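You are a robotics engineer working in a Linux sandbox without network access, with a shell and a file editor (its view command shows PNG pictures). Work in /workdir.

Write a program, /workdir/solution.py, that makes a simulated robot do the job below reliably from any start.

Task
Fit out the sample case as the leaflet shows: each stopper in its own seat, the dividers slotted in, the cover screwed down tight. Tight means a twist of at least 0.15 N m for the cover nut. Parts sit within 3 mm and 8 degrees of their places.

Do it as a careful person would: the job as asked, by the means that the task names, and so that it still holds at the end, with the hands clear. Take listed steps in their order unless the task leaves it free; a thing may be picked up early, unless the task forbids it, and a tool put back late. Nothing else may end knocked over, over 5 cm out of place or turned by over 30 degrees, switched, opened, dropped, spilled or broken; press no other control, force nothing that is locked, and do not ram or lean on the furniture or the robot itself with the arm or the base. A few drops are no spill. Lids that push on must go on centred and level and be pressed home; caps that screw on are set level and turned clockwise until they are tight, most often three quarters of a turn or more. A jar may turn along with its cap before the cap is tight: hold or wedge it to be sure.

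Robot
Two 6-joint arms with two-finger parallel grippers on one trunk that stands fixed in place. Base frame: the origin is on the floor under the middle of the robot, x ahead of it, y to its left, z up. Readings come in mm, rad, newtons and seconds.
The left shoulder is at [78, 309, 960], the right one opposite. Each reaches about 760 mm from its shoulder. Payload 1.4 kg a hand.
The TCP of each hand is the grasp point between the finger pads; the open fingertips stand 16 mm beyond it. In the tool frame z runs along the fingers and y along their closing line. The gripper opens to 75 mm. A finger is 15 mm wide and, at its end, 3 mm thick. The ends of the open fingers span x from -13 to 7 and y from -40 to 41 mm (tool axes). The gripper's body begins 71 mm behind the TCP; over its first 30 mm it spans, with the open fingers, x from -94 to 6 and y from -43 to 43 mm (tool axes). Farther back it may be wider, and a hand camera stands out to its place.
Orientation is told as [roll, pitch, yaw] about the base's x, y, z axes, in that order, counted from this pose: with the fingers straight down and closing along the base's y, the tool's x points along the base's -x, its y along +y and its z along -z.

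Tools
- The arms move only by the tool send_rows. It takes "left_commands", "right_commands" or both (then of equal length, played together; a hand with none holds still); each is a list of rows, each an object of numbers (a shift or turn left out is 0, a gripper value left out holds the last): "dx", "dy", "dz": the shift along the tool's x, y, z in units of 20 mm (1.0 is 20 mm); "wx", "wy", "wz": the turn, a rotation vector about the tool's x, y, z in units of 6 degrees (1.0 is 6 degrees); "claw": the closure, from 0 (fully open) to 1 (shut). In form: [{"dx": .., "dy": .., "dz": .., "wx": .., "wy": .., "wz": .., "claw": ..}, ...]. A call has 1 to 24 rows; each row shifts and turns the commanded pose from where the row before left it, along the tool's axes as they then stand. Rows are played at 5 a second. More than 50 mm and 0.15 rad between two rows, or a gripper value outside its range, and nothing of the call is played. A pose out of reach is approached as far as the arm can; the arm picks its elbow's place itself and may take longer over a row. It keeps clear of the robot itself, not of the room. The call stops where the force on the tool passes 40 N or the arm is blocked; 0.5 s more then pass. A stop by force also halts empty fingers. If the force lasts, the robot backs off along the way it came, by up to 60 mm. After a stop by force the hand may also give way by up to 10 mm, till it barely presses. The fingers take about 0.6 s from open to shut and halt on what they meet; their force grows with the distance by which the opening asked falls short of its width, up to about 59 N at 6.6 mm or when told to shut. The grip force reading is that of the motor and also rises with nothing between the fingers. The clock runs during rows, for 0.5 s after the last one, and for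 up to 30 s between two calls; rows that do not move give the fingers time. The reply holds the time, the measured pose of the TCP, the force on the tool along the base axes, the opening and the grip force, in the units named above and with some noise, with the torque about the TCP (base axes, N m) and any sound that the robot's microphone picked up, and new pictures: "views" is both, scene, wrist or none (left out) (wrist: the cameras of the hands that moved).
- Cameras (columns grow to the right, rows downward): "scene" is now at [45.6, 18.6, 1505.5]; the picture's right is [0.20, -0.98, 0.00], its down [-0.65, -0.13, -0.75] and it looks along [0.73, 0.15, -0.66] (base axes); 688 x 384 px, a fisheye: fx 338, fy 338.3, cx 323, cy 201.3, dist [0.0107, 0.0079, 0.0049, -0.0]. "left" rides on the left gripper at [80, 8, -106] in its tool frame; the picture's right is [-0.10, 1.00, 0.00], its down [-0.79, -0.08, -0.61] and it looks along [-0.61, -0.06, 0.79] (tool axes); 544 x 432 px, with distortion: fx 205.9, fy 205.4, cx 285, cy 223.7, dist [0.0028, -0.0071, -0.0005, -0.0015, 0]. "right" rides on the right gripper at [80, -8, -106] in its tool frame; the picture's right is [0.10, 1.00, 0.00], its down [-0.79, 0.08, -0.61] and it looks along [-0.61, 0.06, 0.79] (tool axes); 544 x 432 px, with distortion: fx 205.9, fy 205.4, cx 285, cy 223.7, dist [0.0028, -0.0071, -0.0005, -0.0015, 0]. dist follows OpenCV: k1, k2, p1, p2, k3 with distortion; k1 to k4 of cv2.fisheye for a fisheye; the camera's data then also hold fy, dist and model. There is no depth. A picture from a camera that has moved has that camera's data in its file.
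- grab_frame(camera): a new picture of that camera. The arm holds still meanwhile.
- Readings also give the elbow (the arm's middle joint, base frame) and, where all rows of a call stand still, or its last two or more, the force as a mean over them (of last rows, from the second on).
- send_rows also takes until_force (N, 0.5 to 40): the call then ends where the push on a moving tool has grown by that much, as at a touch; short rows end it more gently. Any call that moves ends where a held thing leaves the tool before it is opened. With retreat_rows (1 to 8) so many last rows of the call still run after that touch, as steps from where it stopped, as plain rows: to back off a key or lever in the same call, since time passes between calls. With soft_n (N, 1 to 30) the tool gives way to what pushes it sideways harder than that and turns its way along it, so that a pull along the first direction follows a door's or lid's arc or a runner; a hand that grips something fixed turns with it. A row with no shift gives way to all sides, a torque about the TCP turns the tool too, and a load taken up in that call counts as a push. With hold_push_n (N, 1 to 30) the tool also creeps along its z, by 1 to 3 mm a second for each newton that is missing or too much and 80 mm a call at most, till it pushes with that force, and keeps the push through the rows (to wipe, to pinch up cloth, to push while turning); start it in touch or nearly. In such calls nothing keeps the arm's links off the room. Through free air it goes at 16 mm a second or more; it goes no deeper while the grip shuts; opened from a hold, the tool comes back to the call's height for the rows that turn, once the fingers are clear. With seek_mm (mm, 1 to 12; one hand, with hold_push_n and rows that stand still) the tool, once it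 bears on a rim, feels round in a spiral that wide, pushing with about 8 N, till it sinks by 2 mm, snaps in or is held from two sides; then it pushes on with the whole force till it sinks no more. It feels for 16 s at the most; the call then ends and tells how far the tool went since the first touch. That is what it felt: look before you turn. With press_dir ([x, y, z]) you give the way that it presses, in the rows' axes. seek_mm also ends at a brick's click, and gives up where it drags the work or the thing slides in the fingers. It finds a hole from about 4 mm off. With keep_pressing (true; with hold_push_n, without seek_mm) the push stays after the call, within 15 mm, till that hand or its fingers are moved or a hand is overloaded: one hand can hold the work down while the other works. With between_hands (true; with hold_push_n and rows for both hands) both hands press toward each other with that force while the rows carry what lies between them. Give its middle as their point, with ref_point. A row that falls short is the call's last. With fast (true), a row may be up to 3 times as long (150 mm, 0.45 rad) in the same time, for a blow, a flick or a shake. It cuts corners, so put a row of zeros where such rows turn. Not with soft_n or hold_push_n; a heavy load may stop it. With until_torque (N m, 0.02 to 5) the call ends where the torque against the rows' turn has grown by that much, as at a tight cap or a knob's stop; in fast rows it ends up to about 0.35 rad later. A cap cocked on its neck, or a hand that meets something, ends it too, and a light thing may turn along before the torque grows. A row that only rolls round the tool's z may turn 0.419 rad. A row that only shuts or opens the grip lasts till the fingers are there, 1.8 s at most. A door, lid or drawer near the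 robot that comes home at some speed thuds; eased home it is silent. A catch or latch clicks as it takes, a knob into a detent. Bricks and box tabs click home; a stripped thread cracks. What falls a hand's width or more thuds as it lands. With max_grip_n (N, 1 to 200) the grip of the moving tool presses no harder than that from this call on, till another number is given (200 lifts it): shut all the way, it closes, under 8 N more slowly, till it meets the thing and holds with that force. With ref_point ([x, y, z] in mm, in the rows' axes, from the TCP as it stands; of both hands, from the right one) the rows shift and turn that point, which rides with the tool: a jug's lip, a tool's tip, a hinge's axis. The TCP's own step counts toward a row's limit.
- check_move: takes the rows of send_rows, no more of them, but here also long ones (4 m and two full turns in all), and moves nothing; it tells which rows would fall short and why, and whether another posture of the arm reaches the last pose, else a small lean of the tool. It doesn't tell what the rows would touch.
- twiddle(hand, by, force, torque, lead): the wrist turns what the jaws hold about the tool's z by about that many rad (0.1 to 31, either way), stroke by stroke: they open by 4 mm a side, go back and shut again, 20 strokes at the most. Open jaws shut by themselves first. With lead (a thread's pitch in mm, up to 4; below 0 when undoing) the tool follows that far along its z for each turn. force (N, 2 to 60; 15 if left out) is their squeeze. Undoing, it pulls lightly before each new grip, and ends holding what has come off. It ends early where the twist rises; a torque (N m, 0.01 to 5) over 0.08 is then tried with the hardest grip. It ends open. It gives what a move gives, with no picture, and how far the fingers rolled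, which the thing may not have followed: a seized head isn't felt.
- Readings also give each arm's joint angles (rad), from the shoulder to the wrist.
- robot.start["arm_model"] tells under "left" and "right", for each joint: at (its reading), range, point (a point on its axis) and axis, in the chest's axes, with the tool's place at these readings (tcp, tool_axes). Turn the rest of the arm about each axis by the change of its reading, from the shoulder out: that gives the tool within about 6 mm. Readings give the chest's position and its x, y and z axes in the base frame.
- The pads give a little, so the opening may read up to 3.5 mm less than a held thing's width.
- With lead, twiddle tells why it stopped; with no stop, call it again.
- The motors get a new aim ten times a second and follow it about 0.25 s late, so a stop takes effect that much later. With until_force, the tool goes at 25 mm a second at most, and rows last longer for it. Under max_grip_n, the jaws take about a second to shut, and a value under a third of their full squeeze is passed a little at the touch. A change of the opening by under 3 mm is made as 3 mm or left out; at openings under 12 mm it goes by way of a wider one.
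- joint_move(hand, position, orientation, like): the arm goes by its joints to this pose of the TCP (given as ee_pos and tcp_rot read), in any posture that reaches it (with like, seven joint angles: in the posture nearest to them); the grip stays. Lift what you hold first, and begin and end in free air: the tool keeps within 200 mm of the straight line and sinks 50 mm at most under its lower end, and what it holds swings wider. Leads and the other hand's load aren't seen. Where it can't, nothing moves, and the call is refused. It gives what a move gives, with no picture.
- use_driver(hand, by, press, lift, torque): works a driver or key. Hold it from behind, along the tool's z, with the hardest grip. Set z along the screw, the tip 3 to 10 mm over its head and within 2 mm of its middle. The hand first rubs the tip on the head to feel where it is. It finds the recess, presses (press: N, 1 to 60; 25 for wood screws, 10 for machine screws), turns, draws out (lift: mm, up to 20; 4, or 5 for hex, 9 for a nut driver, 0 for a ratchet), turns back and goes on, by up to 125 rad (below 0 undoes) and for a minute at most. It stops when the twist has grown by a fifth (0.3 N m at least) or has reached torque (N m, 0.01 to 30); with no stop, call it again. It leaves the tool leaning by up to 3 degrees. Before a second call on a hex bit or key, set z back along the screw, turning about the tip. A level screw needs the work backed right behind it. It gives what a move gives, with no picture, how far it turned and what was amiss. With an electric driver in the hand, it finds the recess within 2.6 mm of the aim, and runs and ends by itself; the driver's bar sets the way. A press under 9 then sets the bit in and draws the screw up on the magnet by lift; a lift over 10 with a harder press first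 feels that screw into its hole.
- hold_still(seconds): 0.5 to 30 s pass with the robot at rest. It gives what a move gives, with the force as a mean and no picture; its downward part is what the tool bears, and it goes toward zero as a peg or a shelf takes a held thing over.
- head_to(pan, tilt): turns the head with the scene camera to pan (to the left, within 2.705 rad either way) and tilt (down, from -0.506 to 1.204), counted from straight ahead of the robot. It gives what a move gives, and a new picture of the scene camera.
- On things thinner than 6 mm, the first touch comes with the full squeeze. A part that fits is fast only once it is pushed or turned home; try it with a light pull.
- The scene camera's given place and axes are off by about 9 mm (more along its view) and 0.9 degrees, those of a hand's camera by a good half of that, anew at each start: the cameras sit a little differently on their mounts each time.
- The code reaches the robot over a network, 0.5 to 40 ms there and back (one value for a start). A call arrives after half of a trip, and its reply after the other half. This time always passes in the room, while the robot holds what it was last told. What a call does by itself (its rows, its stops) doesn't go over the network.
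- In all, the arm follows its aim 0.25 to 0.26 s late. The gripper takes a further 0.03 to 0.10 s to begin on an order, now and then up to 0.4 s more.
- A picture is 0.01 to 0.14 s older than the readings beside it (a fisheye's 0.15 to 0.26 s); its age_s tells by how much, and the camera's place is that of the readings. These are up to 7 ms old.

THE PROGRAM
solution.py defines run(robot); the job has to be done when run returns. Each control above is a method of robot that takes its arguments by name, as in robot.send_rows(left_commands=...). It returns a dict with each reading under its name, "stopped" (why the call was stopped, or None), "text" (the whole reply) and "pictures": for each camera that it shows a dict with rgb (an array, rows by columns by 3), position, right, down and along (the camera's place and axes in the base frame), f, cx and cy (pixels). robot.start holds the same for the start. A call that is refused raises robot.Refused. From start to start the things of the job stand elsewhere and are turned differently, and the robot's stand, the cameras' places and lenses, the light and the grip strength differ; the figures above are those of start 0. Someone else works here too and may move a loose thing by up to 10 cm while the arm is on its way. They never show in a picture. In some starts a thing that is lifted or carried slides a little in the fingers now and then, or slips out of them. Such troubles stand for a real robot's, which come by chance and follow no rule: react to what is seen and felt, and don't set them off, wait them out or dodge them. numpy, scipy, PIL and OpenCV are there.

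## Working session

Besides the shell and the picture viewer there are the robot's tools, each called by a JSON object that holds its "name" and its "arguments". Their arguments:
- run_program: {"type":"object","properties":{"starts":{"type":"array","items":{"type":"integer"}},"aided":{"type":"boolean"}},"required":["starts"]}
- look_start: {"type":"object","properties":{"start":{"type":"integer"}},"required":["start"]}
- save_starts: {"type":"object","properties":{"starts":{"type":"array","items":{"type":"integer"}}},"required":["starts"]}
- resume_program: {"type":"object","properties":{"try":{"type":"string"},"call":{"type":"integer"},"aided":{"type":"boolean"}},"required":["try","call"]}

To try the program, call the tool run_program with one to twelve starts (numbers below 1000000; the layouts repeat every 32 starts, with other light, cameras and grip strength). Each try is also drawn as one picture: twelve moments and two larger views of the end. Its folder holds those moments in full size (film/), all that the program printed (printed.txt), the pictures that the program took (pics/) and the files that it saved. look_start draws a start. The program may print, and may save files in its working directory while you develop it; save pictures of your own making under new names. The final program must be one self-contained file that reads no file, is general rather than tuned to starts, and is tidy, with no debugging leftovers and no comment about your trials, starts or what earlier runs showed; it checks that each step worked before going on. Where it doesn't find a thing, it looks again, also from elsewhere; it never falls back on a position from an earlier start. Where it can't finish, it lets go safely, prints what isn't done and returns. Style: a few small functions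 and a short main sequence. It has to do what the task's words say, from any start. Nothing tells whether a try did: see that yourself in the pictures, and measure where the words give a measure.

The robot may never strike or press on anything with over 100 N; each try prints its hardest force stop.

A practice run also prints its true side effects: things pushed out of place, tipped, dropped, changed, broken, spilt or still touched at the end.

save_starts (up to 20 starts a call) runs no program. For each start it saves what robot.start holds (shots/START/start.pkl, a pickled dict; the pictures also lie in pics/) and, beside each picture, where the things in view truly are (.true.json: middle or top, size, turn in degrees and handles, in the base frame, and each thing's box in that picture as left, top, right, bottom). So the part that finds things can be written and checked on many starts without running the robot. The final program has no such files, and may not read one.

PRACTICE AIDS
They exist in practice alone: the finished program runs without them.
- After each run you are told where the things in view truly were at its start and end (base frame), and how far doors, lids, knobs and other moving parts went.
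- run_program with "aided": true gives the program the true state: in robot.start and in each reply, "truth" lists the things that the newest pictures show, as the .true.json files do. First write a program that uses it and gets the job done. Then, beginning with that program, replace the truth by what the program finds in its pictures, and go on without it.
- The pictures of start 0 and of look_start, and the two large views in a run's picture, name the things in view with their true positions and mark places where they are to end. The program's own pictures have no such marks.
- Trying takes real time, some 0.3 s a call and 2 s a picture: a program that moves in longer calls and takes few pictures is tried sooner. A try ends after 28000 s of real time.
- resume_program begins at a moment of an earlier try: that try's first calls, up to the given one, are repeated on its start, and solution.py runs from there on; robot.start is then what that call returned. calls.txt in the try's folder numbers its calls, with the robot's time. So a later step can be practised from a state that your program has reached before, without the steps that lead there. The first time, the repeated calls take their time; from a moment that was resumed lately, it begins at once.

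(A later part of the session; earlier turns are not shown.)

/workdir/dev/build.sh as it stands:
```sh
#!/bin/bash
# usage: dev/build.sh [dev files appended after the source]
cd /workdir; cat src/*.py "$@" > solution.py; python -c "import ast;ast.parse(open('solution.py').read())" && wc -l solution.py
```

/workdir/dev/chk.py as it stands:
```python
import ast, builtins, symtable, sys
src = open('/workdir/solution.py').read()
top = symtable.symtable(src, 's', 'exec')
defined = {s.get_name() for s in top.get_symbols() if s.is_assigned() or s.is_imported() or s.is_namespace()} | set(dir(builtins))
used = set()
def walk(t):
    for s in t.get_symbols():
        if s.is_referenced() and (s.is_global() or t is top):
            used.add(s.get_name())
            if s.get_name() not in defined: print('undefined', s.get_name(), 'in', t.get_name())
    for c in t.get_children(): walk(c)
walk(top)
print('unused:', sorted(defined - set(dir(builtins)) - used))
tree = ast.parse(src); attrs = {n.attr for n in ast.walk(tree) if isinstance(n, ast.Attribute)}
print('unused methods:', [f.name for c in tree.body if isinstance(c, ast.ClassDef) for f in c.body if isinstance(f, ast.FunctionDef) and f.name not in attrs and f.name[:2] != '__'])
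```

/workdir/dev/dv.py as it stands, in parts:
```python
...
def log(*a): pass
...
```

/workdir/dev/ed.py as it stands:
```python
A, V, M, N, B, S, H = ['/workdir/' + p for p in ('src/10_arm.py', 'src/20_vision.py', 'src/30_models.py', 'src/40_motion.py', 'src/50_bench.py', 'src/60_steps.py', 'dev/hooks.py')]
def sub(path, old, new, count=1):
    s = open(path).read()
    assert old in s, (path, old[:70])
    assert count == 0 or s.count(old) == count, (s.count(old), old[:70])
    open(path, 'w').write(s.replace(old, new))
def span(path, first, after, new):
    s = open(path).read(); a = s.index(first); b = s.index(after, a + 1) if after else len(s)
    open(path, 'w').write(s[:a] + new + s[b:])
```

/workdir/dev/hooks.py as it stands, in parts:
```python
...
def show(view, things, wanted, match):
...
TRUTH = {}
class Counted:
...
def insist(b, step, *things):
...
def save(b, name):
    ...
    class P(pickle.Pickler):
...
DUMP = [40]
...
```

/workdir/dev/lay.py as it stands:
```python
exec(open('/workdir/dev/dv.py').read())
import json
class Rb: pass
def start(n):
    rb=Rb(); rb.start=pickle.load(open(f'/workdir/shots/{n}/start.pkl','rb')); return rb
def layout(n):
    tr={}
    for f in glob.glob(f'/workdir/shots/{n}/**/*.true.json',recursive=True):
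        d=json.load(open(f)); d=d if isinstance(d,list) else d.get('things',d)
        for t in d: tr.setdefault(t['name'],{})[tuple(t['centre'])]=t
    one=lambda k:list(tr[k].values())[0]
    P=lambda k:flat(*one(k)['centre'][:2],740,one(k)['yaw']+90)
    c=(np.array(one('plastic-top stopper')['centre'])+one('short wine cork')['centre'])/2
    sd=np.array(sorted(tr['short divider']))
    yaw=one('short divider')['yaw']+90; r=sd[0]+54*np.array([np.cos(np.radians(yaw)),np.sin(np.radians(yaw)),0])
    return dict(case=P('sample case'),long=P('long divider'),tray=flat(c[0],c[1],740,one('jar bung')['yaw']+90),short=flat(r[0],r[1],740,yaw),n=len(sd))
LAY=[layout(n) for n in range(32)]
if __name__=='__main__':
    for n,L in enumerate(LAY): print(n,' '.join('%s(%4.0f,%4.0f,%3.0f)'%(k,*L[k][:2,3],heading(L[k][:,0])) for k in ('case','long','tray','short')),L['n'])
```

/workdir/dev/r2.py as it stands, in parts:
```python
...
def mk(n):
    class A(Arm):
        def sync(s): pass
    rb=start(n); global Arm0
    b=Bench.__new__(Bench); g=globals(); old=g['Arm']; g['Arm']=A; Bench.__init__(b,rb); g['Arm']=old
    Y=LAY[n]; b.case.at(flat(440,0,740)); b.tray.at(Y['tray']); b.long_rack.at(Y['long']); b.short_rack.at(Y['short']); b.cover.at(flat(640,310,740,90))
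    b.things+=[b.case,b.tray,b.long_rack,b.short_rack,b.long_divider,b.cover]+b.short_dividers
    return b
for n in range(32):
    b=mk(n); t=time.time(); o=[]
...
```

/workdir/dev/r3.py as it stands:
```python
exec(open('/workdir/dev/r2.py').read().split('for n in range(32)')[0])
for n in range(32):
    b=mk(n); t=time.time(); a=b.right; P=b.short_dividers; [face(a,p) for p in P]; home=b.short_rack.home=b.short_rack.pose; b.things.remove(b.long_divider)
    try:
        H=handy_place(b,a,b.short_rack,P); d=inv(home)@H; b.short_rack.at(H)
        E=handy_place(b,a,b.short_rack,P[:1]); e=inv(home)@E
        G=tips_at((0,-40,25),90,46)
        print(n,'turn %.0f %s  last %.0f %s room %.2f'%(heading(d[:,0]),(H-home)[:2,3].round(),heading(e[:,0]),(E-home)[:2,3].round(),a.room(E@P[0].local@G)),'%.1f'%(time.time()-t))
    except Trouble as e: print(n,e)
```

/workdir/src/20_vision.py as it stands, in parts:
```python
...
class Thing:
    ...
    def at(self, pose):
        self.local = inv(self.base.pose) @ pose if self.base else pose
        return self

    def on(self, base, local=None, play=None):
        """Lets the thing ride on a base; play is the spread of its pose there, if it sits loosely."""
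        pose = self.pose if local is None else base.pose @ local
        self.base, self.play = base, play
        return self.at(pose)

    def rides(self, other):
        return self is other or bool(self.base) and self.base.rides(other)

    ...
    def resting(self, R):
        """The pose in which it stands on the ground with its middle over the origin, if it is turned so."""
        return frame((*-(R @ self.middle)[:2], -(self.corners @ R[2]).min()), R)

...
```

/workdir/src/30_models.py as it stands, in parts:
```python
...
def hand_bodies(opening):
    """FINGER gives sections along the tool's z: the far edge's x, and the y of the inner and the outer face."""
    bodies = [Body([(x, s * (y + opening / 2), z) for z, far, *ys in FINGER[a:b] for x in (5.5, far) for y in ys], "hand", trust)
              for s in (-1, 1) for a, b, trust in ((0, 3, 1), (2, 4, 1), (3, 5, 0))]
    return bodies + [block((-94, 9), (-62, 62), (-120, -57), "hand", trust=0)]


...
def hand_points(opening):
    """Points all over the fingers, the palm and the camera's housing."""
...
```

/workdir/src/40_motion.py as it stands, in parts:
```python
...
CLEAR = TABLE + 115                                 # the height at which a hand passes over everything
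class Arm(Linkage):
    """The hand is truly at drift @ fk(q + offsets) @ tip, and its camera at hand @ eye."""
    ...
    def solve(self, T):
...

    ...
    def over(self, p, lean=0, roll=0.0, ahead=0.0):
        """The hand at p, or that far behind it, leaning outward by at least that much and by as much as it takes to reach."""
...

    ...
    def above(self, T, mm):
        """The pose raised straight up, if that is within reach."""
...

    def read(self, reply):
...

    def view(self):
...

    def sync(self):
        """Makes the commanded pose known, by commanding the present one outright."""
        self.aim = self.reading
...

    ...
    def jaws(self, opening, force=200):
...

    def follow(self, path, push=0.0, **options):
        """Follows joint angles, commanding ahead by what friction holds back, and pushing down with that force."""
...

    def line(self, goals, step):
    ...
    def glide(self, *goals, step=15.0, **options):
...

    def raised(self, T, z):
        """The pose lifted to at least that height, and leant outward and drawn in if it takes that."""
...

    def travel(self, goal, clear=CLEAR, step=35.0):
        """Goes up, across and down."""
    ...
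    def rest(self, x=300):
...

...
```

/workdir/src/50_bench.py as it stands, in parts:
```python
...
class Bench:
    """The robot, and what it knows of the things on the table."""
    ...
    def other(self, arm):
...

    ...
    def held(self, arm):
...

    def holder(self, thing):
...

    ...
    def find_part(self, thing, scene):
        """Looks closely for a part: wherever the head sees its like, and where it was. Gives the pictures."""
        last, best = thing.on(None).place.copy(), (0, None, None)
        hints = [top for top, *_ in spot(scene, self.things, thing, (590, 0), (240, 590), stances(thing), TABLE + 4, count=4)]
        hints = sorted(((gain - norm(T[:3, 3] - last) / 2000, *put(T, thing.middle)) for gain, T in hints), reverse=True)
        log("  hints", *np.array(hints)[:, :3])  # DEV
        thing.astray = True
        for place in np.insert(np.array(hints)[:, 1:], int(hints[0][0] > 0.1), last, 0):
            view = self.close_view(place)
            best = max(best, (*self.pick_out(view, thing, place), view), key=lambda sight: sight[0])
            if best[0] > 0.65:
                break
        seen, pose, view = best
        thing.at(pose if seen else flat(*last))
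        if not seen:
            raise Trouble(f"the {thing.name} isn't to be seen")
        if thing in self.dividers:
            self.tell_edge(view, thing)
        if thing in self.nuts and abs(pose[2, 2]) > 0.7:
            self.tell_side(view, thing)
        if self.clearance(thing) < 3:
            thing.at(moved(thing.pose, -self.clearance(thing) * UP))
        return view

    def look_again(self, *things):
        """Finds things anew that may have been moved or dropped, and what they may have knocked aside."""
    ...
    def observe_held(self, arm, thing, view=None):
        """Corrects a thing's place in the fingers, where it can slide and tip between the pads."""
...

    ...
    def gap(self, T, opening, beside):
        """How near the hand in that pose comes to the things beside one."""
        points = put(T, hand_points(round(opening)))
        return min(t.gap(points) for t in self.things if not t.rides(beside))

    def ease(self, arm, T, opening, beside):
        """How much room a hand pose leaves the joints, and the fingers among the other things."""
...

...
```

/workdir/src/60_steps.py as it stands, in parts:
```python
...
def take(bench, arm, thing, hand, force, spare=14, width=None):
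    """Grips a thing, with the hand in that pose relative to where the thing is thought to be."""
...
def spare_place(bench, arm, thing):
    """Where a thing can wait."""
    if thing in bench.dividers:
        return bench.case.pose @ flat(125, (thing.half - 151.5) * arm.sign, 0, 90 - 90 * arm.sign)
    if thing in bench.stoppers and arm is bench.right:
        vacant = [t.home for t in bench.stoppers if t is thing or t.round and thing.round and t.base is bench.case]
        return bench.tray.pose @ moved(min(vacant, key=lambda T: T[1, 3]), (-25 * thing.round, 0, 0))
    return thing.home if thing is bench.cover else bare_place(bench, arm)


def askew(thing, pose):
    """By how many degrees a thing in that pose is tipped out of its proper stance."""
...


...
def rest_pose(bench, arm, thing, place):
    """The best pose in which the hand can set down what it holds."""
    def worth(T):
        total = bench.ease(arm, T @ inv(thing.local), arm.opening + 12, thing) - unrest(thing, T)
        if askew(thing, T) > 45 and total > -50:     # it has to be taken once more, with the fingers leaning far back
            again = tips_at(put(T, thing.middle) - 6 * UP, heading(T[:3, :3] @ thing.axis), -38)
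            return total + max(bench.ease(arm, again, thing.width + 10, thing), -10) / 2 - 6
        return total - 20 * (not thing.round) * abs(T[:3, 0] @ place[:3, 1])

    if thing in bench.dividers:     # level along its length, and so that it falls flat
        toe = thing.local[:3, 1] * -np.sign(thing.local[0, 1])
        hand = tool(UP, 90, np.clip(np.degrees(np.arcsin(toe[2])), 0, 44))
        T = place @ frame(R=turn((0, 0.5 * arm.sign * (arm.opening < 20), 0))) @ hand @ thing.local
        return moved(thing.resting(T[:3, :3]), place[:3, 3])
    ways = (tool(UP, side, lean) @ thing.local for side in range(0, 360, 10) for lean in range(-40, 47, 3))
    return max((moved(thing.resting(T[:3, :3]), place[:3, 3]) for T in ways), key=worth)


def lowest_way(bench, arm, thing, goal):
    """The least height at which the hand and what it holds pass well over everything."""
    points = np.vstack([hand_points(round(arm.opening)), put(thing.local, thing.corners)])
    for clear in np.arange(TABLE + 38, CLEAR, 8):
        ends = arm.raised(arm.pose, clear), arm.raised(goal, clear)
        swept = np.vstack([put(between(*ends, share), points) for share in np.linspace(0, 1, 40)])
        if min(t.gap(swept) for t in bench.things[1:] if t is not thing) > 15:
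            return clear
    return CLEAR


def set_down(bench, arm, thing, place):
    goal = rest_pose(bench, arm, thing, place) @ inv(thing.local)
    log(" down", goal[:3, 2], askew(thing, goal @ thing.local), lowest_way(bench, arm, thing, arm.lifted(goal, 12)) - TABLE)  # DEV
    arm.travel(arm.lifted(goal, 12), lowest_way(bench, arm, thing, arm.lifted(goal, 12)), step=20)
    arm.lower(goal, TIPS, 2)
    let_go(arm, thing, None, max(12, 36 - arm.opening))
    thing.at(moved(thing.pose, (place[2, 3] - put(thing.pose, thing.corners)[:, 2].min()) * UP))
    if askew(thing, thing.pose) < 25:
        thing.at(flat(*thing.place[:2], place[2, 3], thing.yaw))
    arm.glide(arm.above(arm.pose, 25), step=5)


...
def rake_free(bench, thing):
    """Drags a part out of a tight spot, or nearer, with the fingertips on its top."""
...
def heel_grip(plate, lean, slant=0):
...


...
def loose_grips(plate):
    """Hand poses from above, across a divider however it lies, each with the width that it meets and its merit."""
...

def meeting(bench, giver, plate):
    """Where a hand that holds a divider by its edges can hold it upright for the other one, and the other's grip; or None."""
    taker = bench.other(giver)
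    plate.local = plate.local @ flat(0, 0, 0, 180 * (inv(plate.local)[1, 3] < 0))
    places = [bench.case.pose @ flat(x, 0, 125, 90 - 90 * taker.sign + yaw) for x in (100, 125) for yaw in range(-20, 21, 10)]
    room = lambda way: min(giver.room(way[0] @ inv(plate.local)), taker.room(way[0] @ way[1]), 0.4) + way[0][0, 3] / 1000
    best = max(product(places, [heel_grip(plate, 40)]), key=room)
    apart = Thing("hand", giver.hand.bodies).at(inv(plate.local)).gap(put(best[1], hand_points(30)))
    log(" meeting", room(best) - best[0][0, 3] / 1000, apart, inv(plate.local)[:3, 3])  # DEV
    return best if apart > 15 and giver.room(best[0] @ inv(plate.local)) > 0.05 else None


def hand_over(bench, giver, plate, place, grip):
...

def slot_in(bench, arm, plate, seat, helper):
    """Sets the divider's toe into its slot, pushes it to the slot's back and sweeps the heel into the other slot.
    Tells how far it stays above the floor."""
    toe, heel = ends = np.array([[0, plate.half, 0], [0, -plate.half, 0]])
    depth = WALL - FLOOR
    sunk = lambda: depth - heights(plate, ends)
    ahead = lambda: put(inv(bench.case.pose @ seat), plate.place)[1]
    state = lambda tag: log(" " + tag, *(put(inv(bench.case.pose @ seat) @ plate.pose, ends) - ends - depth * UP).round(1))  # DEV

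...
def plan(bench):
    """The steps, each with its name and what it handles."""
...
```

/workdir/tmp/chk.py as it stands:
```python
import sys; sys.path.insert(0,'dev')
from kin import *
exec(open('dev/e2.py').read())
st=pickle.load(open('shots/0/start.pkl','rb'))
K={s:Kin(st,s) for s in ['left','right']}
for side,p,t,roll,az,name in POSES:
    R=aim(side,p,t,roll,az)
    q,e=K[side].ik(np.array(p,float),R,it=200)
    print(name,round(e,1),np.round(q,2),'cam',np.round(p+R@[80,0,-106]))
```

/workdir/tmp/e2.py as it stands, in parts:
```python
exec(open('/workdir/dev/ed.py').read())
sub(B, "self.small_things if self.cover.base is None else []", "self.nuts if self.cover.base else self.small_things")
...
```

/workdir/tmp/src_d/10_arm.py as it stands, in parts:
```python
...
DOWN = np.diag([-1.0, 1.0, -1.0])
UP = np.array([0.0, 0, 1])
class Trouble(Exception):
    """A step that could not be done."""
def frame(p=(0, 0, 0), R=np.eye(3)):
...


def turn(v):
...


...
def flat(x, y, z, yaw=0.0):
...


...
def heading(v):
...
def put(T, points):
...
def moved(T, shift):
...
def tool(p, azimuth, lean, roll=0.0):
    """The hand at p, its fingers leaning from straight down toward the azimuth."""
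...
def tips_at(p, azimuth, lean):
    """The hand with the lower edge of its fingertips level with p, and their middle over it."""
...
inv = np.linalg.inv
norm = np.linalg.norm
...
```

```bash
cd /workdir && cat > tmp/e3.py <<'E'
exec(open('/workdir/dev/ed.py').read())
sub(B, "for t in self.things if not t.rides(beside))", "for t in self.things if not (t.rides(beside) or self.holder(t)))")
sub(S, "flat(125, (thing.half", "flat(118, (thing.half")
span(S, "    if thing in bench.dividers:     # level along", "    ways = (tool(UP, side", "")
sub(S, '''def lowest_way(''', '''def toppling_pose(bench, arm, plate, place):
    """The pose in which a divider is let go to lie flat; if it is held by its faces, with its top edge away from the robot."""
    lean = np.degrees(np.arcsin(plate.local[2, 1] * -np.sign(plate.local[0, 1])))
    R, way = (place @ tool(UP, 90, np.clip(lean, 0, 44)) @ plate.local)[:3, :3], -np.sign(plate.local[2, 2]) * (arm.opening < 20)
    return moved(plate.resting(turn((0, 0.2 * way, 0)) @ R), place[:3, 3] - (15 * way, 0, 0))


def lowest_way(''')
sub(S, "goal = rest_pose(bench, arm, thing, place) @ inv(thing.local)", "goal = (toppling_pose if thing in bench.dividers else rest_pose)(bench, arm, thing, place) @ inv(thing.local)")
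sub(S, "            thing.astray = True\n            raise Trouble(f\"the {thing.name} has slid", "            thing.astray = thing in bench.dividers\n            raise Trouble(f\"the {thing.name} has slid")
span(S, "def meeting(", "def slot_in(", '''def hand_over(bench, giver, plate):
    """Holds a divider, gripped by its edges, upright for the other hand to take by its faces, if there is room for both."""
    taker, grip = bench.other(giver), heel_grip(plate, 40)
    plate.local = plate.local @ flat(0, 0, 0, 180 * (inv(plate.local)[1, 3] < 0))
    places = [bench.case.pose @ flat(x, 0, 125, 90 - 90 * taker.sign + yaw) for x in (120, 100) for yaw in (0, 10, -10, 20, -20)]
    room = lambda place, flip: min(giver.room(place @ flip @ inv(plate.local)), taker.room(place @ grip), 0.3)
    place, flip = max(product(places, (np.eye(4), frame(2 * plate.middle, DOWN))), key=lambda way: room(*way))
    apart = giver.hand.gap(put(plate.pose @ flip @ grip, hand_points(26)))
    log(" meeting", room(place, flip), apart, flip[2, 2], inv(plate.local)[:3, 3])  # DEV
    if room(place, flip) > 0.05 and apart > 15:
        giver.travel(place @ flip @ inv(plate.local), CLEAR + 30, step=25)
        bench.observe_held(giver, plate)
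        take(bench, taker, plate, plate.pose @ flip @ grip, 200, 22)
        giver.jaws(62)
        giver.glide(giver.pose @ frame((0, 0, -60)), step=8)
        giver.rest()


def recover(bench, plate):
    """Gets a fallen divider back into a proper grip: it is laid flat, taken by its edges and handed over."""
    for _ in range(8):
        ways = [(bench.ease(arm, hand, width + 11, plate) + merit, arm, hand, width) for hand, width, merit in loose_grips(plate)
                for arm in bench.arms if arm.room(hand) > 0.15 and bench.gap(hand, width + 11, plate) > 0]
        if ways:
            _, arm, hand, width = max(ways, key=lambda way: way[0])
            log("loose", arm.side, (inv(plate.pose) @ hand)[:3, 2:].T.ravel(), width)  # DEV
            take(bench, arm, plate, hand, 25, 11, width)
            plate.astray = True
            arm.glide(arm.above(arm.pose, 45), step=5)
            if bench.observe_held(arm, plate) and 33 < arm.opening < 39:
                hand_over(bench, arm, plate)
            arm, plate.local = bench.holder(plate), plate.local @ flat(0, 0, 0, 180 * (inv(plate.local)[1, 3] > 0))
            _, along, up = put(inv(plate.local), (0, 0, 16))
            plate.astray = not (arm.opening < 6 and plate.pose[2, 2] > 0.95 and abs(along + plate.hold) < 17 and up < 33)
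            if not plate.astray:
                return arm.jaws(0)
            set_down(bench, arm, plate, spare_place(bench, arm, plate))
        else:
            rake_free(bench, plate)
        bench.look_again(plate)
    raise Trouble(f"the {plate.name} can't be picked up")


''')
E
python tmp/e3.py && python dev/chk.py && cat > tmp/t2.py <<'E'
exec(open('/workdir/dev/r2.py').read().split('for n in range(32)')[0])
b=mk(7); b.things.insert(0,b.table); b.case.at(flat(446,0,740))
for plate in (b.long_divider,b.short_dividers[3]):
  plate.on(None)
  for arm in b.arms[1:]:
    place=spare_place(b,arm,plate)
    for lean in (16,28,44,52):
      o=[]
      for op,G in ((3,heel_grip(plate,lean)),(3,frame(2*plate.middle,DOWN)@heel_grip(plate,lean)),(36,inv(plate.resting(turn((0,np.pi/2,0))))@tips_at(np.array([0,25-plate.half,1.]),90,lean)),(36,inv(plate.resting(turn((0,-np.pi/2,0))))@tips_at(np.array([0,25-plate.half,1.]),90,lean))):
        arm.opening=op; plate.on(arm.hand,inv(G)); T=toppling_pose(b,arm,plate,place); h=T@G
        o+=['%.2f/%.0f'%(arm.room(h),b.gap(moved(h,2*UP),op+12,plate))]
        if op>30:
            giver=arm;taker=b.other(arm);grip=heel_grip(plate,40)
            plate.local = plate.local @ flat(0, 0, 0, 180 * (inv(plate.local)[1, 3] < 0))
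            places = [b.case.pose @ flat(x, 0, 125, 90 - 90 * taker.sign + yaw) for x in (120, 100) for yaw in (0, 10, -10, 20, -20)]
            room = lambda place, flip: min(giver.room(place @ flip @ inv(plate.local)), taker.room(place @ grip), 0.3)
            pl, flip = max(product(places, (np.eye(4), frame(2 * plate.middle, DOWN))), key=lambda way: room(*way))
            giver.hand.bodies=hand_bodies(36)
            o+=['meet %.2f f%d gap %.0f yaw %.0f x %.0f'%(room(pl,flip),flip[2,2],giver.hand.gap(put(plate.pose @ flip @ grip, hand_points(26))),heading(pl[:,0]),pl[0,3])]
      print(plate.name[:5],lean,*o, giver.solve(pl@flip@inv(plate.local)))
  plate.on(None)
  for p,yaw,roll in (((564,0),0,90),((720,-250),70,90),((690,-60),10,90),((700,-200),60,40)):
    plate.at(flat(*p,740,yaw)@plate.resting(turn((0,np.radians(roll),0)))); t=time.time()
    ways = [(b.ease(arm, hand, width + 11, plate) + merit, arm, hand, width) for hand, width, merit in loose_grips(plate)
                for arm in b.arms if arm.room(hand) > 0.15 and b.gap(hand, width + 11, plate) > 0]
    w=max(ways,key=lambda w:w[0]) if ways else None
    print(len(ways),w and (w[1].side,w[2][:3,2:].T.ravel(),w[3]),time.time()-t)
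  plate.at(flat(900,400,740))
E
python tmp/t2.py; python dev/r3.py | awk '{printf "%s; ", $0} NR%2==0 {print ""}' | tr -s ' '; tail -n +12 dev/r2.py
```

```text
unused: ['extra', 'load', 'os', 'renew', 'snap', 'spy', 'truth']
unused methods: []
long  16 -0.21/16 0.58/23 0.19/2 meet 0.04 f1 gap 30 yaw -160 x 566 0.19/2 meet 0.04 f-1 gap 30 yaw -160 x 566 [ 0.28  0.92  2.11 -1.46  1.23 -1.57]
long  28 -0.21/16 0.73/23 0.41/1 meet 0.07 f1 gap 30 yaw -160 x 566 0.41/1 meet 0.07 f-1 gap 30 yaw -160 x 566 [ 0.19  0.93  2.07 -1.43  0.92 -1.57]
long  44 -0.04/13 0.70/20 0.55/-1 meet 0.17 f1 gap 30 yaw -160 x 566 0.55/-1 meet 0.17 f-1 gap 30 yaw -160 x 566 [ 0.08  0.98  1.93 -1.33  0.54 -1.57]
long  52 -0.21/26 0.70/30 0.51/11 meet 0.23 f1 gap 30 yaw -160 x 566 0.51/11 meet 0.23 f-1 gap 30 yaw -160 x 566 [ 0.04  1.01  1.82 -1.27  0.36 -1.57]
0 None 0.3775944709777832
66 ('right', array([   0.5 ,   -0.18,   -0.85,  593.16, -203.83,  757.98]), np.float64(40.999999999999986)) 0.32780885696411133
3 ('left', array([  0.42,  -0.62,  -0.67, 661.38,  74.44, 756.29]), np.float64(51.558517698375866)) 0.09625363349914551
162 ('right', array([   0.46,   -0.26,   -0.85,  586.48, -126.67,  772.98]), np.float64(14.28460175498465)) 0.824211597442627
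short 16 -0.21/16 0.61/23 0.19/2 meet 0.05 f1 gap 30 yaw -160 x 566 0.19/2 meet 0.05 f-1 gap 30 yaw -160 x 566 [ 0.49  0.92  2.1  -1.45  1.43 -1.57]
short 28 -0.21/16 0.74/23 0.41/1 meet 0.06 f1 gap 30 yaw -160 x 566 0.41/1 meet 0.06 f-1 gap 30 yaw -160 x 566 [ 0.39  0.92  2.09 -1.44  1.12 -1.57]
short 44 -0.03/13 0.68/23 0.55/-1 meet 0.12 f1 gap 30 yaw -160 x 566 0.55/-1 meet 0.12 f-1 gap 30 yaw -160 x 566 [ 0.27  0.95  2.   -1.38  0.72 -1.57]
short 52 -0.21/17 0.68/30 0.54/4 meet 0.17 f1 gap 30 yaw -160 x 566 0.54/4 meet 0.17 f-1 gap 30 yaw -160 x 566 [ 0.22  0.98  1.91 -1.33  0.54 -1.57]
0 None 0.31983017921447754
11 ('right', array([   0.6 ,   -0.22,   -0.77,  666.64, -230.58,  757.29]), np.float64(40.999999999999986)) 0.18168115615844727
0 None 0.08354067802429199
47 ('right', array([   0.56,   -0.18,   -0.81,  654.16, -168.  ,  772.68]), np.float64(17.792076680651345)) 0.47582364082336426
0 turn -30 [0. 0.] last 0 [0. 0.] room 0.34 0.5; 1 turn 36 [0. 0.] last -0 [0. 0.] room 0.02 0.6; 
2 turn 51 [0. 0.] last 12 [-10. 0.] room 0.01 1.1; 3 turn 24 [0. 0.] last 0 [0. 0.] room 0.60 0.3; 
4 turn 42 [0. 0.] last 9 [0. 0.] room 0.19 0.8; 5 turn 33 [0. 0.] last 0 [0. 0.] room 0.30 0.6; 
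6 turn -45 [0. 0.] last -6 [0. 0.] room -0.02 0.9; 7 turn 51 [-30. 0.] last 12 [-30. 0.] room -0.01 1.6; 
8 turn 48 [0. 0.] last 12 [0. 0.] room 0.08 0.9; 9 turn 60 [0. 0.] last 18 [-10. -30.] room -0.02 1.4; 
10 turn 42 [0. 0.] last 6 [0. 0.] room 0.03 0.6; 11 turn -33 [0. 0.] last -0 [0. 0.] room 0.27 0.5; 
12 turn -48 [-10. 0.] last -12 [-10. 0.] room -0.05 0.9; 13 turn -51 [0. 0.] last -12 [0. 0.] room 0.10 0.8; 
14 turn 36 [0. 0.] last 0 [0. 0.] room 0.16 0.5; 15 turn -27 [0. 0.] last 0 [0. 0.] room 0.45 0.3; 
16 turn -36 [-10. 0.] last -3 [0. 0.] room 0.11 0.6; 17 turn 36 [0. 0.] last 0 [0. 0.] room 0.10 0.5; 
18 turn 42 [-10. 0.] last 9 [0. 0.] room 0.07 0.7; 19 turn -51 [0. 0.] last -12 [-10. 10.] room 0.04 0.8; 
20 turn 54 [0. 0.] last 12 [-20. -20.] room 0.01 1.0; 21 turn 45 [0. 0.] last 12 [0. 0.] room 0.07 0.6; 
22 turn -42 [0. 0.] last -6 [0. 0.] room 0.06 0.6; 23 turn 33 [-10. 0.] last 0 [0. 0.] room 0.20 0.5; 
24 turn -57 [0. 0.] last -12 [-30. 0.] room -0.00 0.9; 25 turn 57 [0. 0.] last 12 [-20. -20.] room -0.02 0.8; 
26 turn -63 [0. 0.] last -18 [-20. 10.] room -0.05 1.0; 27 turn 69 [0. 0.] last 21 [-30. -10.] room -0.04 1.2; 
28 turn -42 [0. 0.] last -9 [0. 0.] room 0.13 0.5; 29 turn -57 [0. 0.] last -15 [-20. 20.] room -0.01 0.9; 
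30 turn 39 [0. 0.] last 6 [0. 0.] room 0.06 0.4; 31 turn 51 [0. 0.] last 12 [-10. 0.] room 0.09 0.7; 
    b.long_rack.at(moved(b.long_rack.pose,(5,0,0)))
    for a in b.arms:
        c,G,w,sh=plan_hook(b,a,b.long_divider); o.append('%s %.0f'%(a.side[0],c)+(' sw%d'%next(y for y in range(60) if square_grip(a,b.long_divider,swing(b.long_divider,-face(a,b.long_divider)*y)@b.long_rack.pose) is not None) if G is not None else ''))
    t1=time.time()-t; t=time.time(); a=b.right; P=b.short_dividers; [face(a,p) for p in P]; home=b.short_rack.pose; b.things.remove(b.long_divider)
    try:
        H=handy_place(b,a,b.short_rack,P); d=inv(home)@H
        k=next(k for k in range(20,-1,-1) if square_grip(a,P[0],between(H,home,k/20)@P[0].local) is not None); e=inv(home)@between(H,home,k/20)
        o.append('short yaw %.0f -> turn %.0f shift %s left %.0f %.0f'%(heading(home[:,0]),heading(d[:,0]),(H-home)[:2,3].round(),heading(e[:,0]),norm(e[:2,3])))
    except Trouble as e: o.append(str(e))
    print(n,*o,'%.1f %.1f'%(t1,time.time()-t))
```

```bash
cd /workdir && cat > tmp/t3.py <<'E'
exec(open('/workdir/dev/r2.py').read().split('for n in range(32)')[0])
b=mk(7); b.things.insert(0,b.table)
for cx in (432,446):
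 b.case.at(flat(cx,0,740))
 for plate in (b.long_divider,b.short_dividers[3]):
  giver,taker=b.right,b.left; grip=heel_grip(plate,40)
  for z in (125,150,175,200):
    o=[]
    for lean in (20,32,44):
        G=inv(plate.resting(turn((0,np.pi/2,0))))@tips_at(np.array([0,25-plate.half,1.]),90,lean); L=inv(G)@flat(0,0,0,180)
        ways=[(min(giver.room(P@inv(L)),taker.room(P@grip),taker.room(moved(P@grip,45*UP))+.1),x,yaw) for x in (100,120,140) for yaw in (0,10,-10,20,-20) for P in [b.case.pose@flat(x,0,z,180+yaw)]]
        o.append('%.2f x%d yaw%d'%max(ways))
    print(cx,plate.name[:5],z,*o,sep=' | ')
E
python tmp/t3.py
```

```text
432 | long  | 125 | 0.07 x140 yaw20 | 0.11 x140 yaw20 | 0.19 x140 yaw20
432 | long  | 150 | 0.13 x140 yaw20 | 0.17 x140 yaw20 | 0.24 x140 yaw20
432 | long  | 175 | 0.20 x140 yaw20 | 0.24 x140 yaw20 | 0.31 x140 yaw20
432 | long  | 200 | 0.28 x140 yaw20 | 0.32 x140 yaw20 | 0.37 x140 yaw20
432 | short | 125 | 0.07 x140 yaw20 | 0.08 x140 yaw20 | 0.14 x140 yaw20
432 | short | 150 | 0.13 x140 yaw20 | 0.15 x140 yaw20 | 0.20 x140 yaw20
432 | short | 175 | 0.15 x120 yaw20 | 0.17 x120 yaw20 | 0.21 x120 yaw20
432 | short | 200 | 0.19 x100 yaw20 | 0.20 x100 yaw20 | 0.24 x100 yaw20
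446 | long  | 125 | 0.11 x140 yaw20 | 0.16 x140 yaw20 | 0.23 x140 yaw20
446 | long  | 150 | 0.17 x140 yaw20 | 0.22 x140 yaw20 | 0.29 x140 yaw20
446 | long  | 175 | 0.24 x140 yaw20 | 0.28 x140 yaw20 | 0.35 x140 yaw20
446 | long  | 200 | 0.27 x120 yaw20 | 0.30 x120 yaw20 | 0.36 x120 yaw20
446 | short | 125 | 0.11 x140 yaw20 | 0.13 x140 yaw20 | 0.18 x140 yaw20
446 | short | 150 | 0.12 x120 yaw20 | 0.13 x120 yaw20 | 0.18 x120 yaw20
446 | short | 175 | 0.14 x100 yaw20 | 0.15 x100 yaw20 | 0.20 x100 yaw20
446 | short | 200 | 0.20 x100 yaw20 | 0.20 x100 yaw20 | 0.20 x100 yaw20
```

```bash
cd /workdir && cat > tmp/e4.py <<'E'
exec(open('/workdir/dev/ed.py').read())
sub(S, "flat(118, (thing.half", "flat(131, (thing.half")
span(S, "def toppling_pose(", "def lowest_way(", '''def toppling_pose(bench, arm, plate, place):
    """The pose in which a divider is let go to lie flat; if it is held by its faces, it is to fall toward the robot."""
    lean, by_faces = np.degrees(np.arcsin(plate.local[2, 1] * -np.sign(plate.local[0, 1]))), arm.opening < 20
    R = turn((0, -0.25 * by_faces, 0)) @ (place @ tool(UP, 90, np.clip(lean, 0, 44)) @ plate.local)[:3, :3]
    return moved(plate.resting(R), place[:3, 3] + (16 * by_faces, 0, 0))


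''')
sub(S, "flat(x, 0, 125, 90 - 90 * taker.sign + yaw) for x in (120, 100)", "flat(x, 0, 160, 90 - 90 * taker.sign + yaw) for x in (100, 120, 140)")
sub(S, "taker.room(place @ grip), 0.3)", "taker.room(place @ grip) - 0.2)")
sub(S, "arm.room(hand) > 0.15 and bench.gap(hand, width + 11", "arm.room(hand) > 0.1 and bench.gap(hand, width + 11")
sub(S, "giver.travel(place @ flip @ inv(plate.local), CLEAR + 30, step=25)", "giver.travel(place @ flip @ inv(plate.local), CLEAR + 50, step=25)")
E
python tmp/e4.py; sed -i 's/(564,0)/(577,0)/' tmp/t2.py; python tmp/t2.py | cut -c1-60 | head -5
cat > dev/x_pdrop.py <<'E'

RNG = [None]; DROPPED = set(); BENCH = [None]
_travel = Arm.travel
def travel(self, goal, clear=CLEAR, step=35.0):
    b = BENCH[0]; t = b.held(self)
    if t is not None and id(t) not in DROPPED and t in b.dividers:
        DROPPED.add(id(t)); rng = RNG[0]
        self.drift = np.eye(4); self.sync()
        path = self.line([self.raised(self.pose, clear), self.raised(goal, clear), goal], step)
        u = rng.random()
        if u < 0.25: self.glide(self.lifted(PICK[0], rng.uniform(25, 70)))
        else: self.follow(path[:rng.integers(1, len(path) + 1)])
        log("DROP", t.name, t.place, "rack" if u < 0.25 else "")
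        self.jaws(self.opening + 10); self.jaws(0, 10)
        b.robot.hold_still(seconds=2)
        raise Trouble("dropped on purpose")
    return _travel(self, goal, clear, step)
Arm.travel = travel
_lifted, PICK = Arm.lifted, [None]
def lifted(self, T, mm):
    if mm == 22: PICK[0] = T
    return _lifted(self, T, mm)
Arm.lifted = lifted
def spy(b, thing):
    t = [x for x in TRUTH.get("last") or [] if x["name"] == thing.name]
    if t:
        x = min(t, key=lambda x: norm(np.array(x["centre"]) - thing.centre)); log(" true", np.array(x["centre"]), "tilt", x["tilt"], "yaw", x["yaw"])
_fs = Bench.find_part
def fs(self, thing, scene):
    v = _fs(self, thing, scene); log(" FOUND", thing.centre.round(), askew(thing, thing.pose), heading(thing.pose[:3, 1])); spy(self, thing); show(v, self.things, [thing], 9); return v
Bench.find_part = fs
_po = Bench.pick_out
def po(self, view, thing, place):
    _N[0] += 1; self.pk = ([v.data for v in view.parts], [v.pose for v in view.parts], thing, place, TRUTH.get("last")); save(self, "pk%03d" % _N[0]); del self.pk
    SAVE[0] = False
    try: return _po(self, view, thing, place)
    finally: SAVE[0] = True
Bench.pick_out = po
def main(robot):
    robot = Counted(robot); b = BENCH[0] = Bench(robot); RNG[0] = np.random.default_rng(int(time.time() * 1000) % 100000); DUMP[0] = 0
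    for name, step, *things in plan(b)[:16] + plan(b)[26:43]:
        if time.time() - _T0 > 3300: break
        insist(b, step, *things)
    log("END", robot.t, "real", int(time.time() - _T0))
E
dev/build.sh dev/hooks.py dev/x_pdrop.py
```

```text
long  16 0.58/22 0.58/22 -0.21/3 meet 0.04 f1 gap 30 yaw -16
long  28 0.72/22 0.72/22 0.22/3 meet 0.07 f1 gap 30 yaw -160
long  44 0.69/17 0.69/17 0.40/3 meet 0.17 f1 gap 30 yaw -160
long  52 0.70/30 0.70/30 0.35/23 meet 0.23 f1 gap 30 yaw -16
45 ('right', array([   0.  ,    0.64,   -0.77,  577.  , -136
2170 solution.py
```

{"name": "run_program", "arguments": {"starts": [39,59,11,13], "aided": true}}

```text
start 39: the program ran to its end; ended at 2911 s after 1692 calls; force stops 0; side effects: none; picture: runs/044_start39/film.png
truly, at the start (base frame, mm): sample case middle [566.0, 14.0, 770.0], turned -93.0 degrees; long wine cork middle [477.0, -414.0, 760.0], turned -99.0 degrees; natural wine cork middle [501.0, -263.0, 760.0], turned -99.0 degrees; fat sparkling cork middle [470.0, -465.0, 763.0], turned -99.0 degrees; dark granule cork middle [493.0, -313.0, 759.0], turned -99.0 degrees; short wine cork middle [485.0, -364.0, 759.0], turned -99.0 degrees; plastic-top stopper middle [556.0, -375.0, 764.0], turned -99.0 degrees; wood-top stopper middle [541.0, -476.0, 765.0], turned -99.0 degrees; jar bung middle [572.0, -274.0, 760.0], turned -99.0 degrees; metal-top stopper middle [564.0, -324.0, 764.0], turned -99.0 degrees; tapered flask cork middle [549.0, -425.0, 764.0], turned -99.0 degrees; long divider middle [723.0, 39.0, 766.0], turned -96.0 degrees; short divider middle [709.0, -335.0, 766.0], turned -72.0 degrees; short divider middle [743.0, -324.0, 766.0], turned -72.0 degrees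; short divider middle [778.0, -313.0, 766.0], turned -72.0 degrees; short divider middle [812.0, -301.0, 766.0], turned -72.0 degrees
truly, at the end (base frame, mm): sample case middle [425.0, -5.0, 770.0], turned -99.0 degrees; long wine cork middle [409.0, 118.0, 761.0], turned -99.0 degrees; natural wine cork middle [401.0, 62.0, 760.0], turned -99.0 degrees; fat sparkling cork middle [390.0, -1.0, 763.0], turned -99.0 degrees; dark granule cork middle [382.0, -59.0, 760.0], turned -99.0 degrees; short wine cork middle [372.0, -118.0, 759.0], turned -99.0 degrees; plastic-top stopper middle [479.0, 108.0, 765.0], turned -89.0 degrees; wood-top stopper middle [469.0, 49.0, 765.0], turned -99.0 degrees; jar bung middle [460.0, -10.0, 762.0], turned -109.0 degrees; metal-top stopper middle [450.0, -70.0, 765.0], turned -109.0 degrees; tapered flask cork middle [440.0, -129.0, 765.0], turned -108.0 degrees; long divider middle [425.0, -5.0, 766.0], turned -99.0 degrees; short divider middle [729.0, -361.0, 766.0], turned -14.0 degrees; short divider middle [744.0, -327.0, 766.0], turned -14.0 degrees; short divider middle [430.0, 25.0, 766.0], turned -9.0 degrees; short divider middle [575.0, -23.0, 742.0], turned -29.0 degrees
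Trouble: dropped on purpose.
The long divider has fallen out of the fingers.
Trouble: the long divider isn't to be seen.
Trouble: dropped on purpose.
The short divider has fallen out of the fingers.
Trouble: the short divider isn't to be seen.
Trouble: the short divider isn't to be seen.
Trouble: the short divider isn't to be seen.
Trouble: the short divider isn't to be seen.
Trouble: the short divider isn't to be seen.
Trouble: the short divider isn't to be seen.
Trouble: the short divider isn't to be seen.
Trouble: dropped on purpose.
The short divider has fallen out of the fingers.

start 59: the program ran to its end; ended at 2881 s after 1831 calls; force stops 0; side effects: show cross on the floor; picture: runs/044_start59/film.png
truly, at the start (base frame, mm): sample case middle [587.0, 6.0, 770.0], turned -93.0 degrees; long wine cork middle [444.0, -374.0, 760.0], turned -86.0 degrees; natural wine cork middle [434.0, -222.0, 760.0], turned -86.0 degrees; fat sparkling cork middle [447.0, -425.0, 763.0], turned -86.0 degrees; dark granule cork middle [437.0, -273.0, 759.0], turned -86.0 degrees; short wine cork middle [440.0, -324.0, 759.0], turned -86.0 degrees; plastic-top stopper middle [512.0, -319.0, 764.0], turned -86.0 degrees; wood-top stopper middle [519.0, -421.0, 765.0], turned -86.0 degrees; jar bung middle [506.0, -217.0, 760.0], turned -86.0 degrees; metal-top stopper middle [509.0, -268.0, 764.0], turned -86.0 degrees; tapered flask cork middle [516.0, -370.0, 764.0], turned -86.0 degrees; long divider middle [721.0, -41.0, 766.0], turned -80.0 degrees; short divider middle [676.0, -289.0, 766.0], turned -88.0 degrees; short divider middle [711.0, -287.0, 766.0], turned -88.0 degrees; short divider middle [747.0, -286.0, 766.0], turned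 -88.0 degrees; short divider middle [783.0, -284.0, 766.0], turned -88.0 degrees
truly, at the end (base frame, mm): sample case middle [478.0, -3.0, 770.0], turned -96.0 degrees; long wine cork middle [454.0, 119.0, 761.0], turned -96.0 degrees; natural wine cork middle [450.0, 61.0, 760.0], turned -95.0 degrees; fat sparkling cork middle [442.0, 0.0, 763.0], turned -95.0 degrees; dark granule cork middle [437.0, -59.0, 760.0], turned -95.0 degrees; short wine cork middle [431.0, -119.0, 759.0], turned -96.0 degrees; plastic-top stopper middle [525.0, 113.0, 766.0], turned -56.0 degrees; wood-top stopper middle [520.0, 53.0, 766.0], turned -77.0 degrees; jar bung middle [513.0, -7.0, 760.0], turned -96.0 degrees; metal-top stopper middle [507.0, -66.0, 764.0], turned -96.0 degrees; tapered flask cork middle [501.0, -125.0, 765.0], turned -96.0 degrees; long divider middle [478.0, -3.0, 766.0], turned -96.0 degrees; short divider middle [700.0, -326.0, 766.0], turned -24.0 degrees; short divider middle [475.0, -33.0, 766.0], turned -6.0 degrees; short divider middle [599.0, -113.0, 768.0], turned -21.0 degrees; case cover middle [591.0, 313.0, 753.0], turned 17.0 degrees
Trouble: dropped on purpose.
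The long divider has fallen out of the fingers.
Trouble: dropped on purpose.
The short divider has fallen out of the fingers.
Trouble: the short divider doesn't go into its slots.
Trouble: dropped on purpose.
The short divider has fallen out of the fingers.
Trouble: the short divider isn't to be seen.
Trouble: the short divider isn't to be seen.
Trouble: the short divider isn't to be seen.
Trouble: the short divider isn't to be seen.
Trouble: the short divider isn't to be seen.
Trouble: the short divider isn't to be seen.
Trouble: the short divider isn't to be seen.
Trouble: dropped on purpose.
The short divider has fallen out of the fingers.
Trouble: the fingers didn't get the short divider.

start 11: the program ran to its end; ended at 3320 s after 1934 calls; force stops 0; side effects: show spine is still touched; picture: runs/044_start11/film.png
truly, at the start (base frame, mm): sample case middle [597.0, -14.0, 770.0], turned -92.0 degrees; long wine cork middle [463.0, -380.0, 760.0], turned -94.0 degrees; natural wine cork middle [473.0, -227.0, 760.0], turned -94.0 degrees; fat sparkling cork middle [460.0, -431.0, 763.0], turned -94.0 degrees; dark granule cork middle [470.0, -278.0, 759.0], turned -94.0 degrees; short wine cork middle [467.0, -329.0, 759.0], turned -94.0 degrees; plastic-top stopper middle [539.0, -333.0, 764.0], turned -94.0 degrees; wood-top stopper middle [532.0, -435.0, 765.0], turned -94.0 degrees; jar bung middle [545.0, -232.0, 760.0], turned -94.0 degrees; metal-top stopper middle [542.0, -283.0, 764.0], turned -94.0 degrees; tapered flask cork middle [535.0, -384.0, 764.0], turned -94.0 degrees; long divider middle [740.0, 32.0, 766.0], turned -88.0 degrees; short divider middle [638.0, -309.0, 766.0], turned -116.0 degrees;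 short divider middle [670.0, -325.0, 766.0], turned -116.0 degrees; short divider middle [702.0, -341.0, 766.0], turned -116.0 degrees; short divider middle [735.0, -356.0, 766.0], turned -116.0 degrees
truly, at the end (base frame, mm): sample case middle [427.0, 7.0, 770.0], turned -87.0 degrees; long wine cork middle [387.0, 126.0, 760.0], turned -87.0 degrees; natural wine cork middle [390.0, 66.0, 760.0], turned -87.0 degrees; fat sparkling cork middle [393.0, 5.0, 763.0], turned -87.0 degrees; dark granule cork middle [395.0, -54.0, 760.0], turned -87.0 degrees; plastic-top stopper middle [457.0, 129.0, 764.0], turned -58.0 degrees; wood-top stopper middle [460.0, 69.0, 765.0], turned -57.0 degrees; jar bung middle [463.0, 10.0, 760.0], turned -88.0 degrees; long divider middle [260.0, 458.0, 948.0], turned 39.0 degrees; short divider middle [606.0, -126.0, 767.0], turned -7.0 degrees; short divider middle [582.0, -88.0, 766.0], turned -3.0 degrees; short divider middle [601.0, -53.0, 767.0], turned -7.0 degrees; short divider middle [629.0, -22.0, 766.0], turned -7.0 degrees; case cover middle [586.0, 315.0, 753.0], turned 8.0 degrees; cover nut middle [432.0, 427.0, 746.0], turned -28.0 degrees; cover nut middle [431.0, 501.0, 746.0], turned -78.0 degrees
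Trouble: the long divider is being moved.
Trouble: dropped on purpose.
The long divider has fallen out of the fingers.
Trouble: the fingers didn't get the long divider.
Trouble: the right arm was stopped: stopped in row 24 (right hand): the held thing left the tool; the commanded pose is now the measured one.
The long divider has fallen out of the fingers.
Trouble: the long divider isn't to be seen.
Trouble: the long divider isn't to be seen.
Trouble: the long divider isn't to be seen.
Trouble: the long divider isn't to be seen.
Trouble: the short divider isn't where it was.
Trouble: the short rack isn't to be seen.
Trouble: the short rack isn't to be seen.
Trouble: the short rack isn't to be seen.
Trouble: the short divider isn't to be seen.
Trouble: the short divider isn't to be seen.
Trouble: the short divider isn't to be seen.
Trouble: the right arm can't reach [514.  -9. 803.].
Trouble: the short divider isn't where it was.
Trouble: the short rack isn't to be seen.
Trouble: the short rack isn't to be seen.
Trouble: the short rack isn't to be seen.
Trouble: dropped on purpose.
The short divider has fallen out of the fingers.
Trouble: the right arm can't reach [ 530. -100.  918.].
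Trouble: the left arm can't reach [378.  27. 806.].
Trouble: the left arm can't reach [378.  27. 806.].
Trouble: the right arm can't reach [ 717. -290.  809.].
Trouble: the short rack isn't to be seen.
Trouble: the short rack isn't to be seen.
Trouble: the short rack isn't to be seen.
Trouble: the short divider isn't to be seen.
Trouble: the short divider isn't to be seen.
Trouble: the short divider isn't to be seen.
Trouble: the short divider isn't to be seen.

start 13: the program ran to its end; ended at 2036 s after 1472 calls; force stops 0; side effects: show cross is still touched; picture: runs/044_start13/film.png
truly, at the start (base frame, mm): sample case middle [584.0, -2.0, 770.0], turned -80.0 degrees; long wine cork middle [475.0, -407.0, 760.0], turned -76.0 degrees; natural wine cork middle [438.0, -259.0, 760.0], turned -76.0 degrees; fat sparkling cork middle [487.0, -457.0, 763.0], turned -76.0 degrees; dark granule cork middle [450.0, -308.0, 759.0], turned -76.0 degrees; short wine cork middle [463.0, -358.0, 759.0], turned -76.0 degrees; plastic-top stopper middle [533.0, -340.0, 764.0], turned -76.0 degrees; wood-top stopper middle [557.0, -439.0, 765.0], turned -76.0 degrees; jar bung middle [508.0, -241.0, 760.0], turned -76.0 degrees; metal-top stopper middle [520.0, -291.0, 764.0], turned -76.0 degrees; tapered flask cork middle [545.0, -390.0, 764.0], turned -76.0 degrees; long divider middle [738.0, -28.0, 766.0], turned -92.0 degrees; short divider middle [691.0, -279.0, 766.0], turned -114.0 degrees; short divider middle [723.0, -293.0, 766.0], turned -114.0 degrees; short divider middle [756.0, -308.0, 766.0], turned -114.0 degrees; short divider middle [789.0, -323.0, 766.0], turned -114.0 degrees
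truly, at the end (base frame, mm): sample case middle [448.0, 8.0, 770.0], turned -97.0 degrees; long wine cork middle [427.0, 132.0, 761.0], turned -97.0 degrees; natural wine cork middle [420.0, 73.0, 760.0], turned -96.0 degrees; fat sparkling cork middle [414.0, 15.0, 763.0], turned -97.0 degrees; dark granule cork middle [405.0, -47.0, 760.0], turned -97.0 degrees; short wine cork middle [398.0, -106.0, 759.0], turned -97.0 degrees; plastic-top stopper middle [498.0, 122.0, 765.0], turned -57.0 degrees; wood-top stopper middle [490.0, 64.0, 765.0], turned -66.0 degrees; jar bung middle [482.0, 4.0, 762.0], turned -77.0 degrees; metal-top stopper middle [475.0, -56.0, 766.0], turned -76.0 degrees; tapered flask cork middle [468.0, -116.0, 765.0], turned -127.0 degrees; long divider middle [448.0, 8.0, 766.0], turned -97.0 degrees; short divider middle [730.0, -249.0, 766.0], turned -162.0 degrees; short divider middle [736.0, -285.0, 766.0], turned -161.0 degrees; short divider middle [452.0, 38.0, 790.0], turned 173.0 degrees; short divider middle [459.0, 98.0, 766.0], turned 173.0 degrees
Trouble: dropped on purpose.
The long divider has fallen out of the fingers.
Trouble: dropped on purpose.
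The short divider has fallen out of the fingers.
Trouble: dropped on purpose.
The short divider has fallen out of the fingers.
Trouble: the case isn't where it was.
Trouble: the short divider doesn't go into its slots.
Trouble: the short divider doesn't go into its slots.
```

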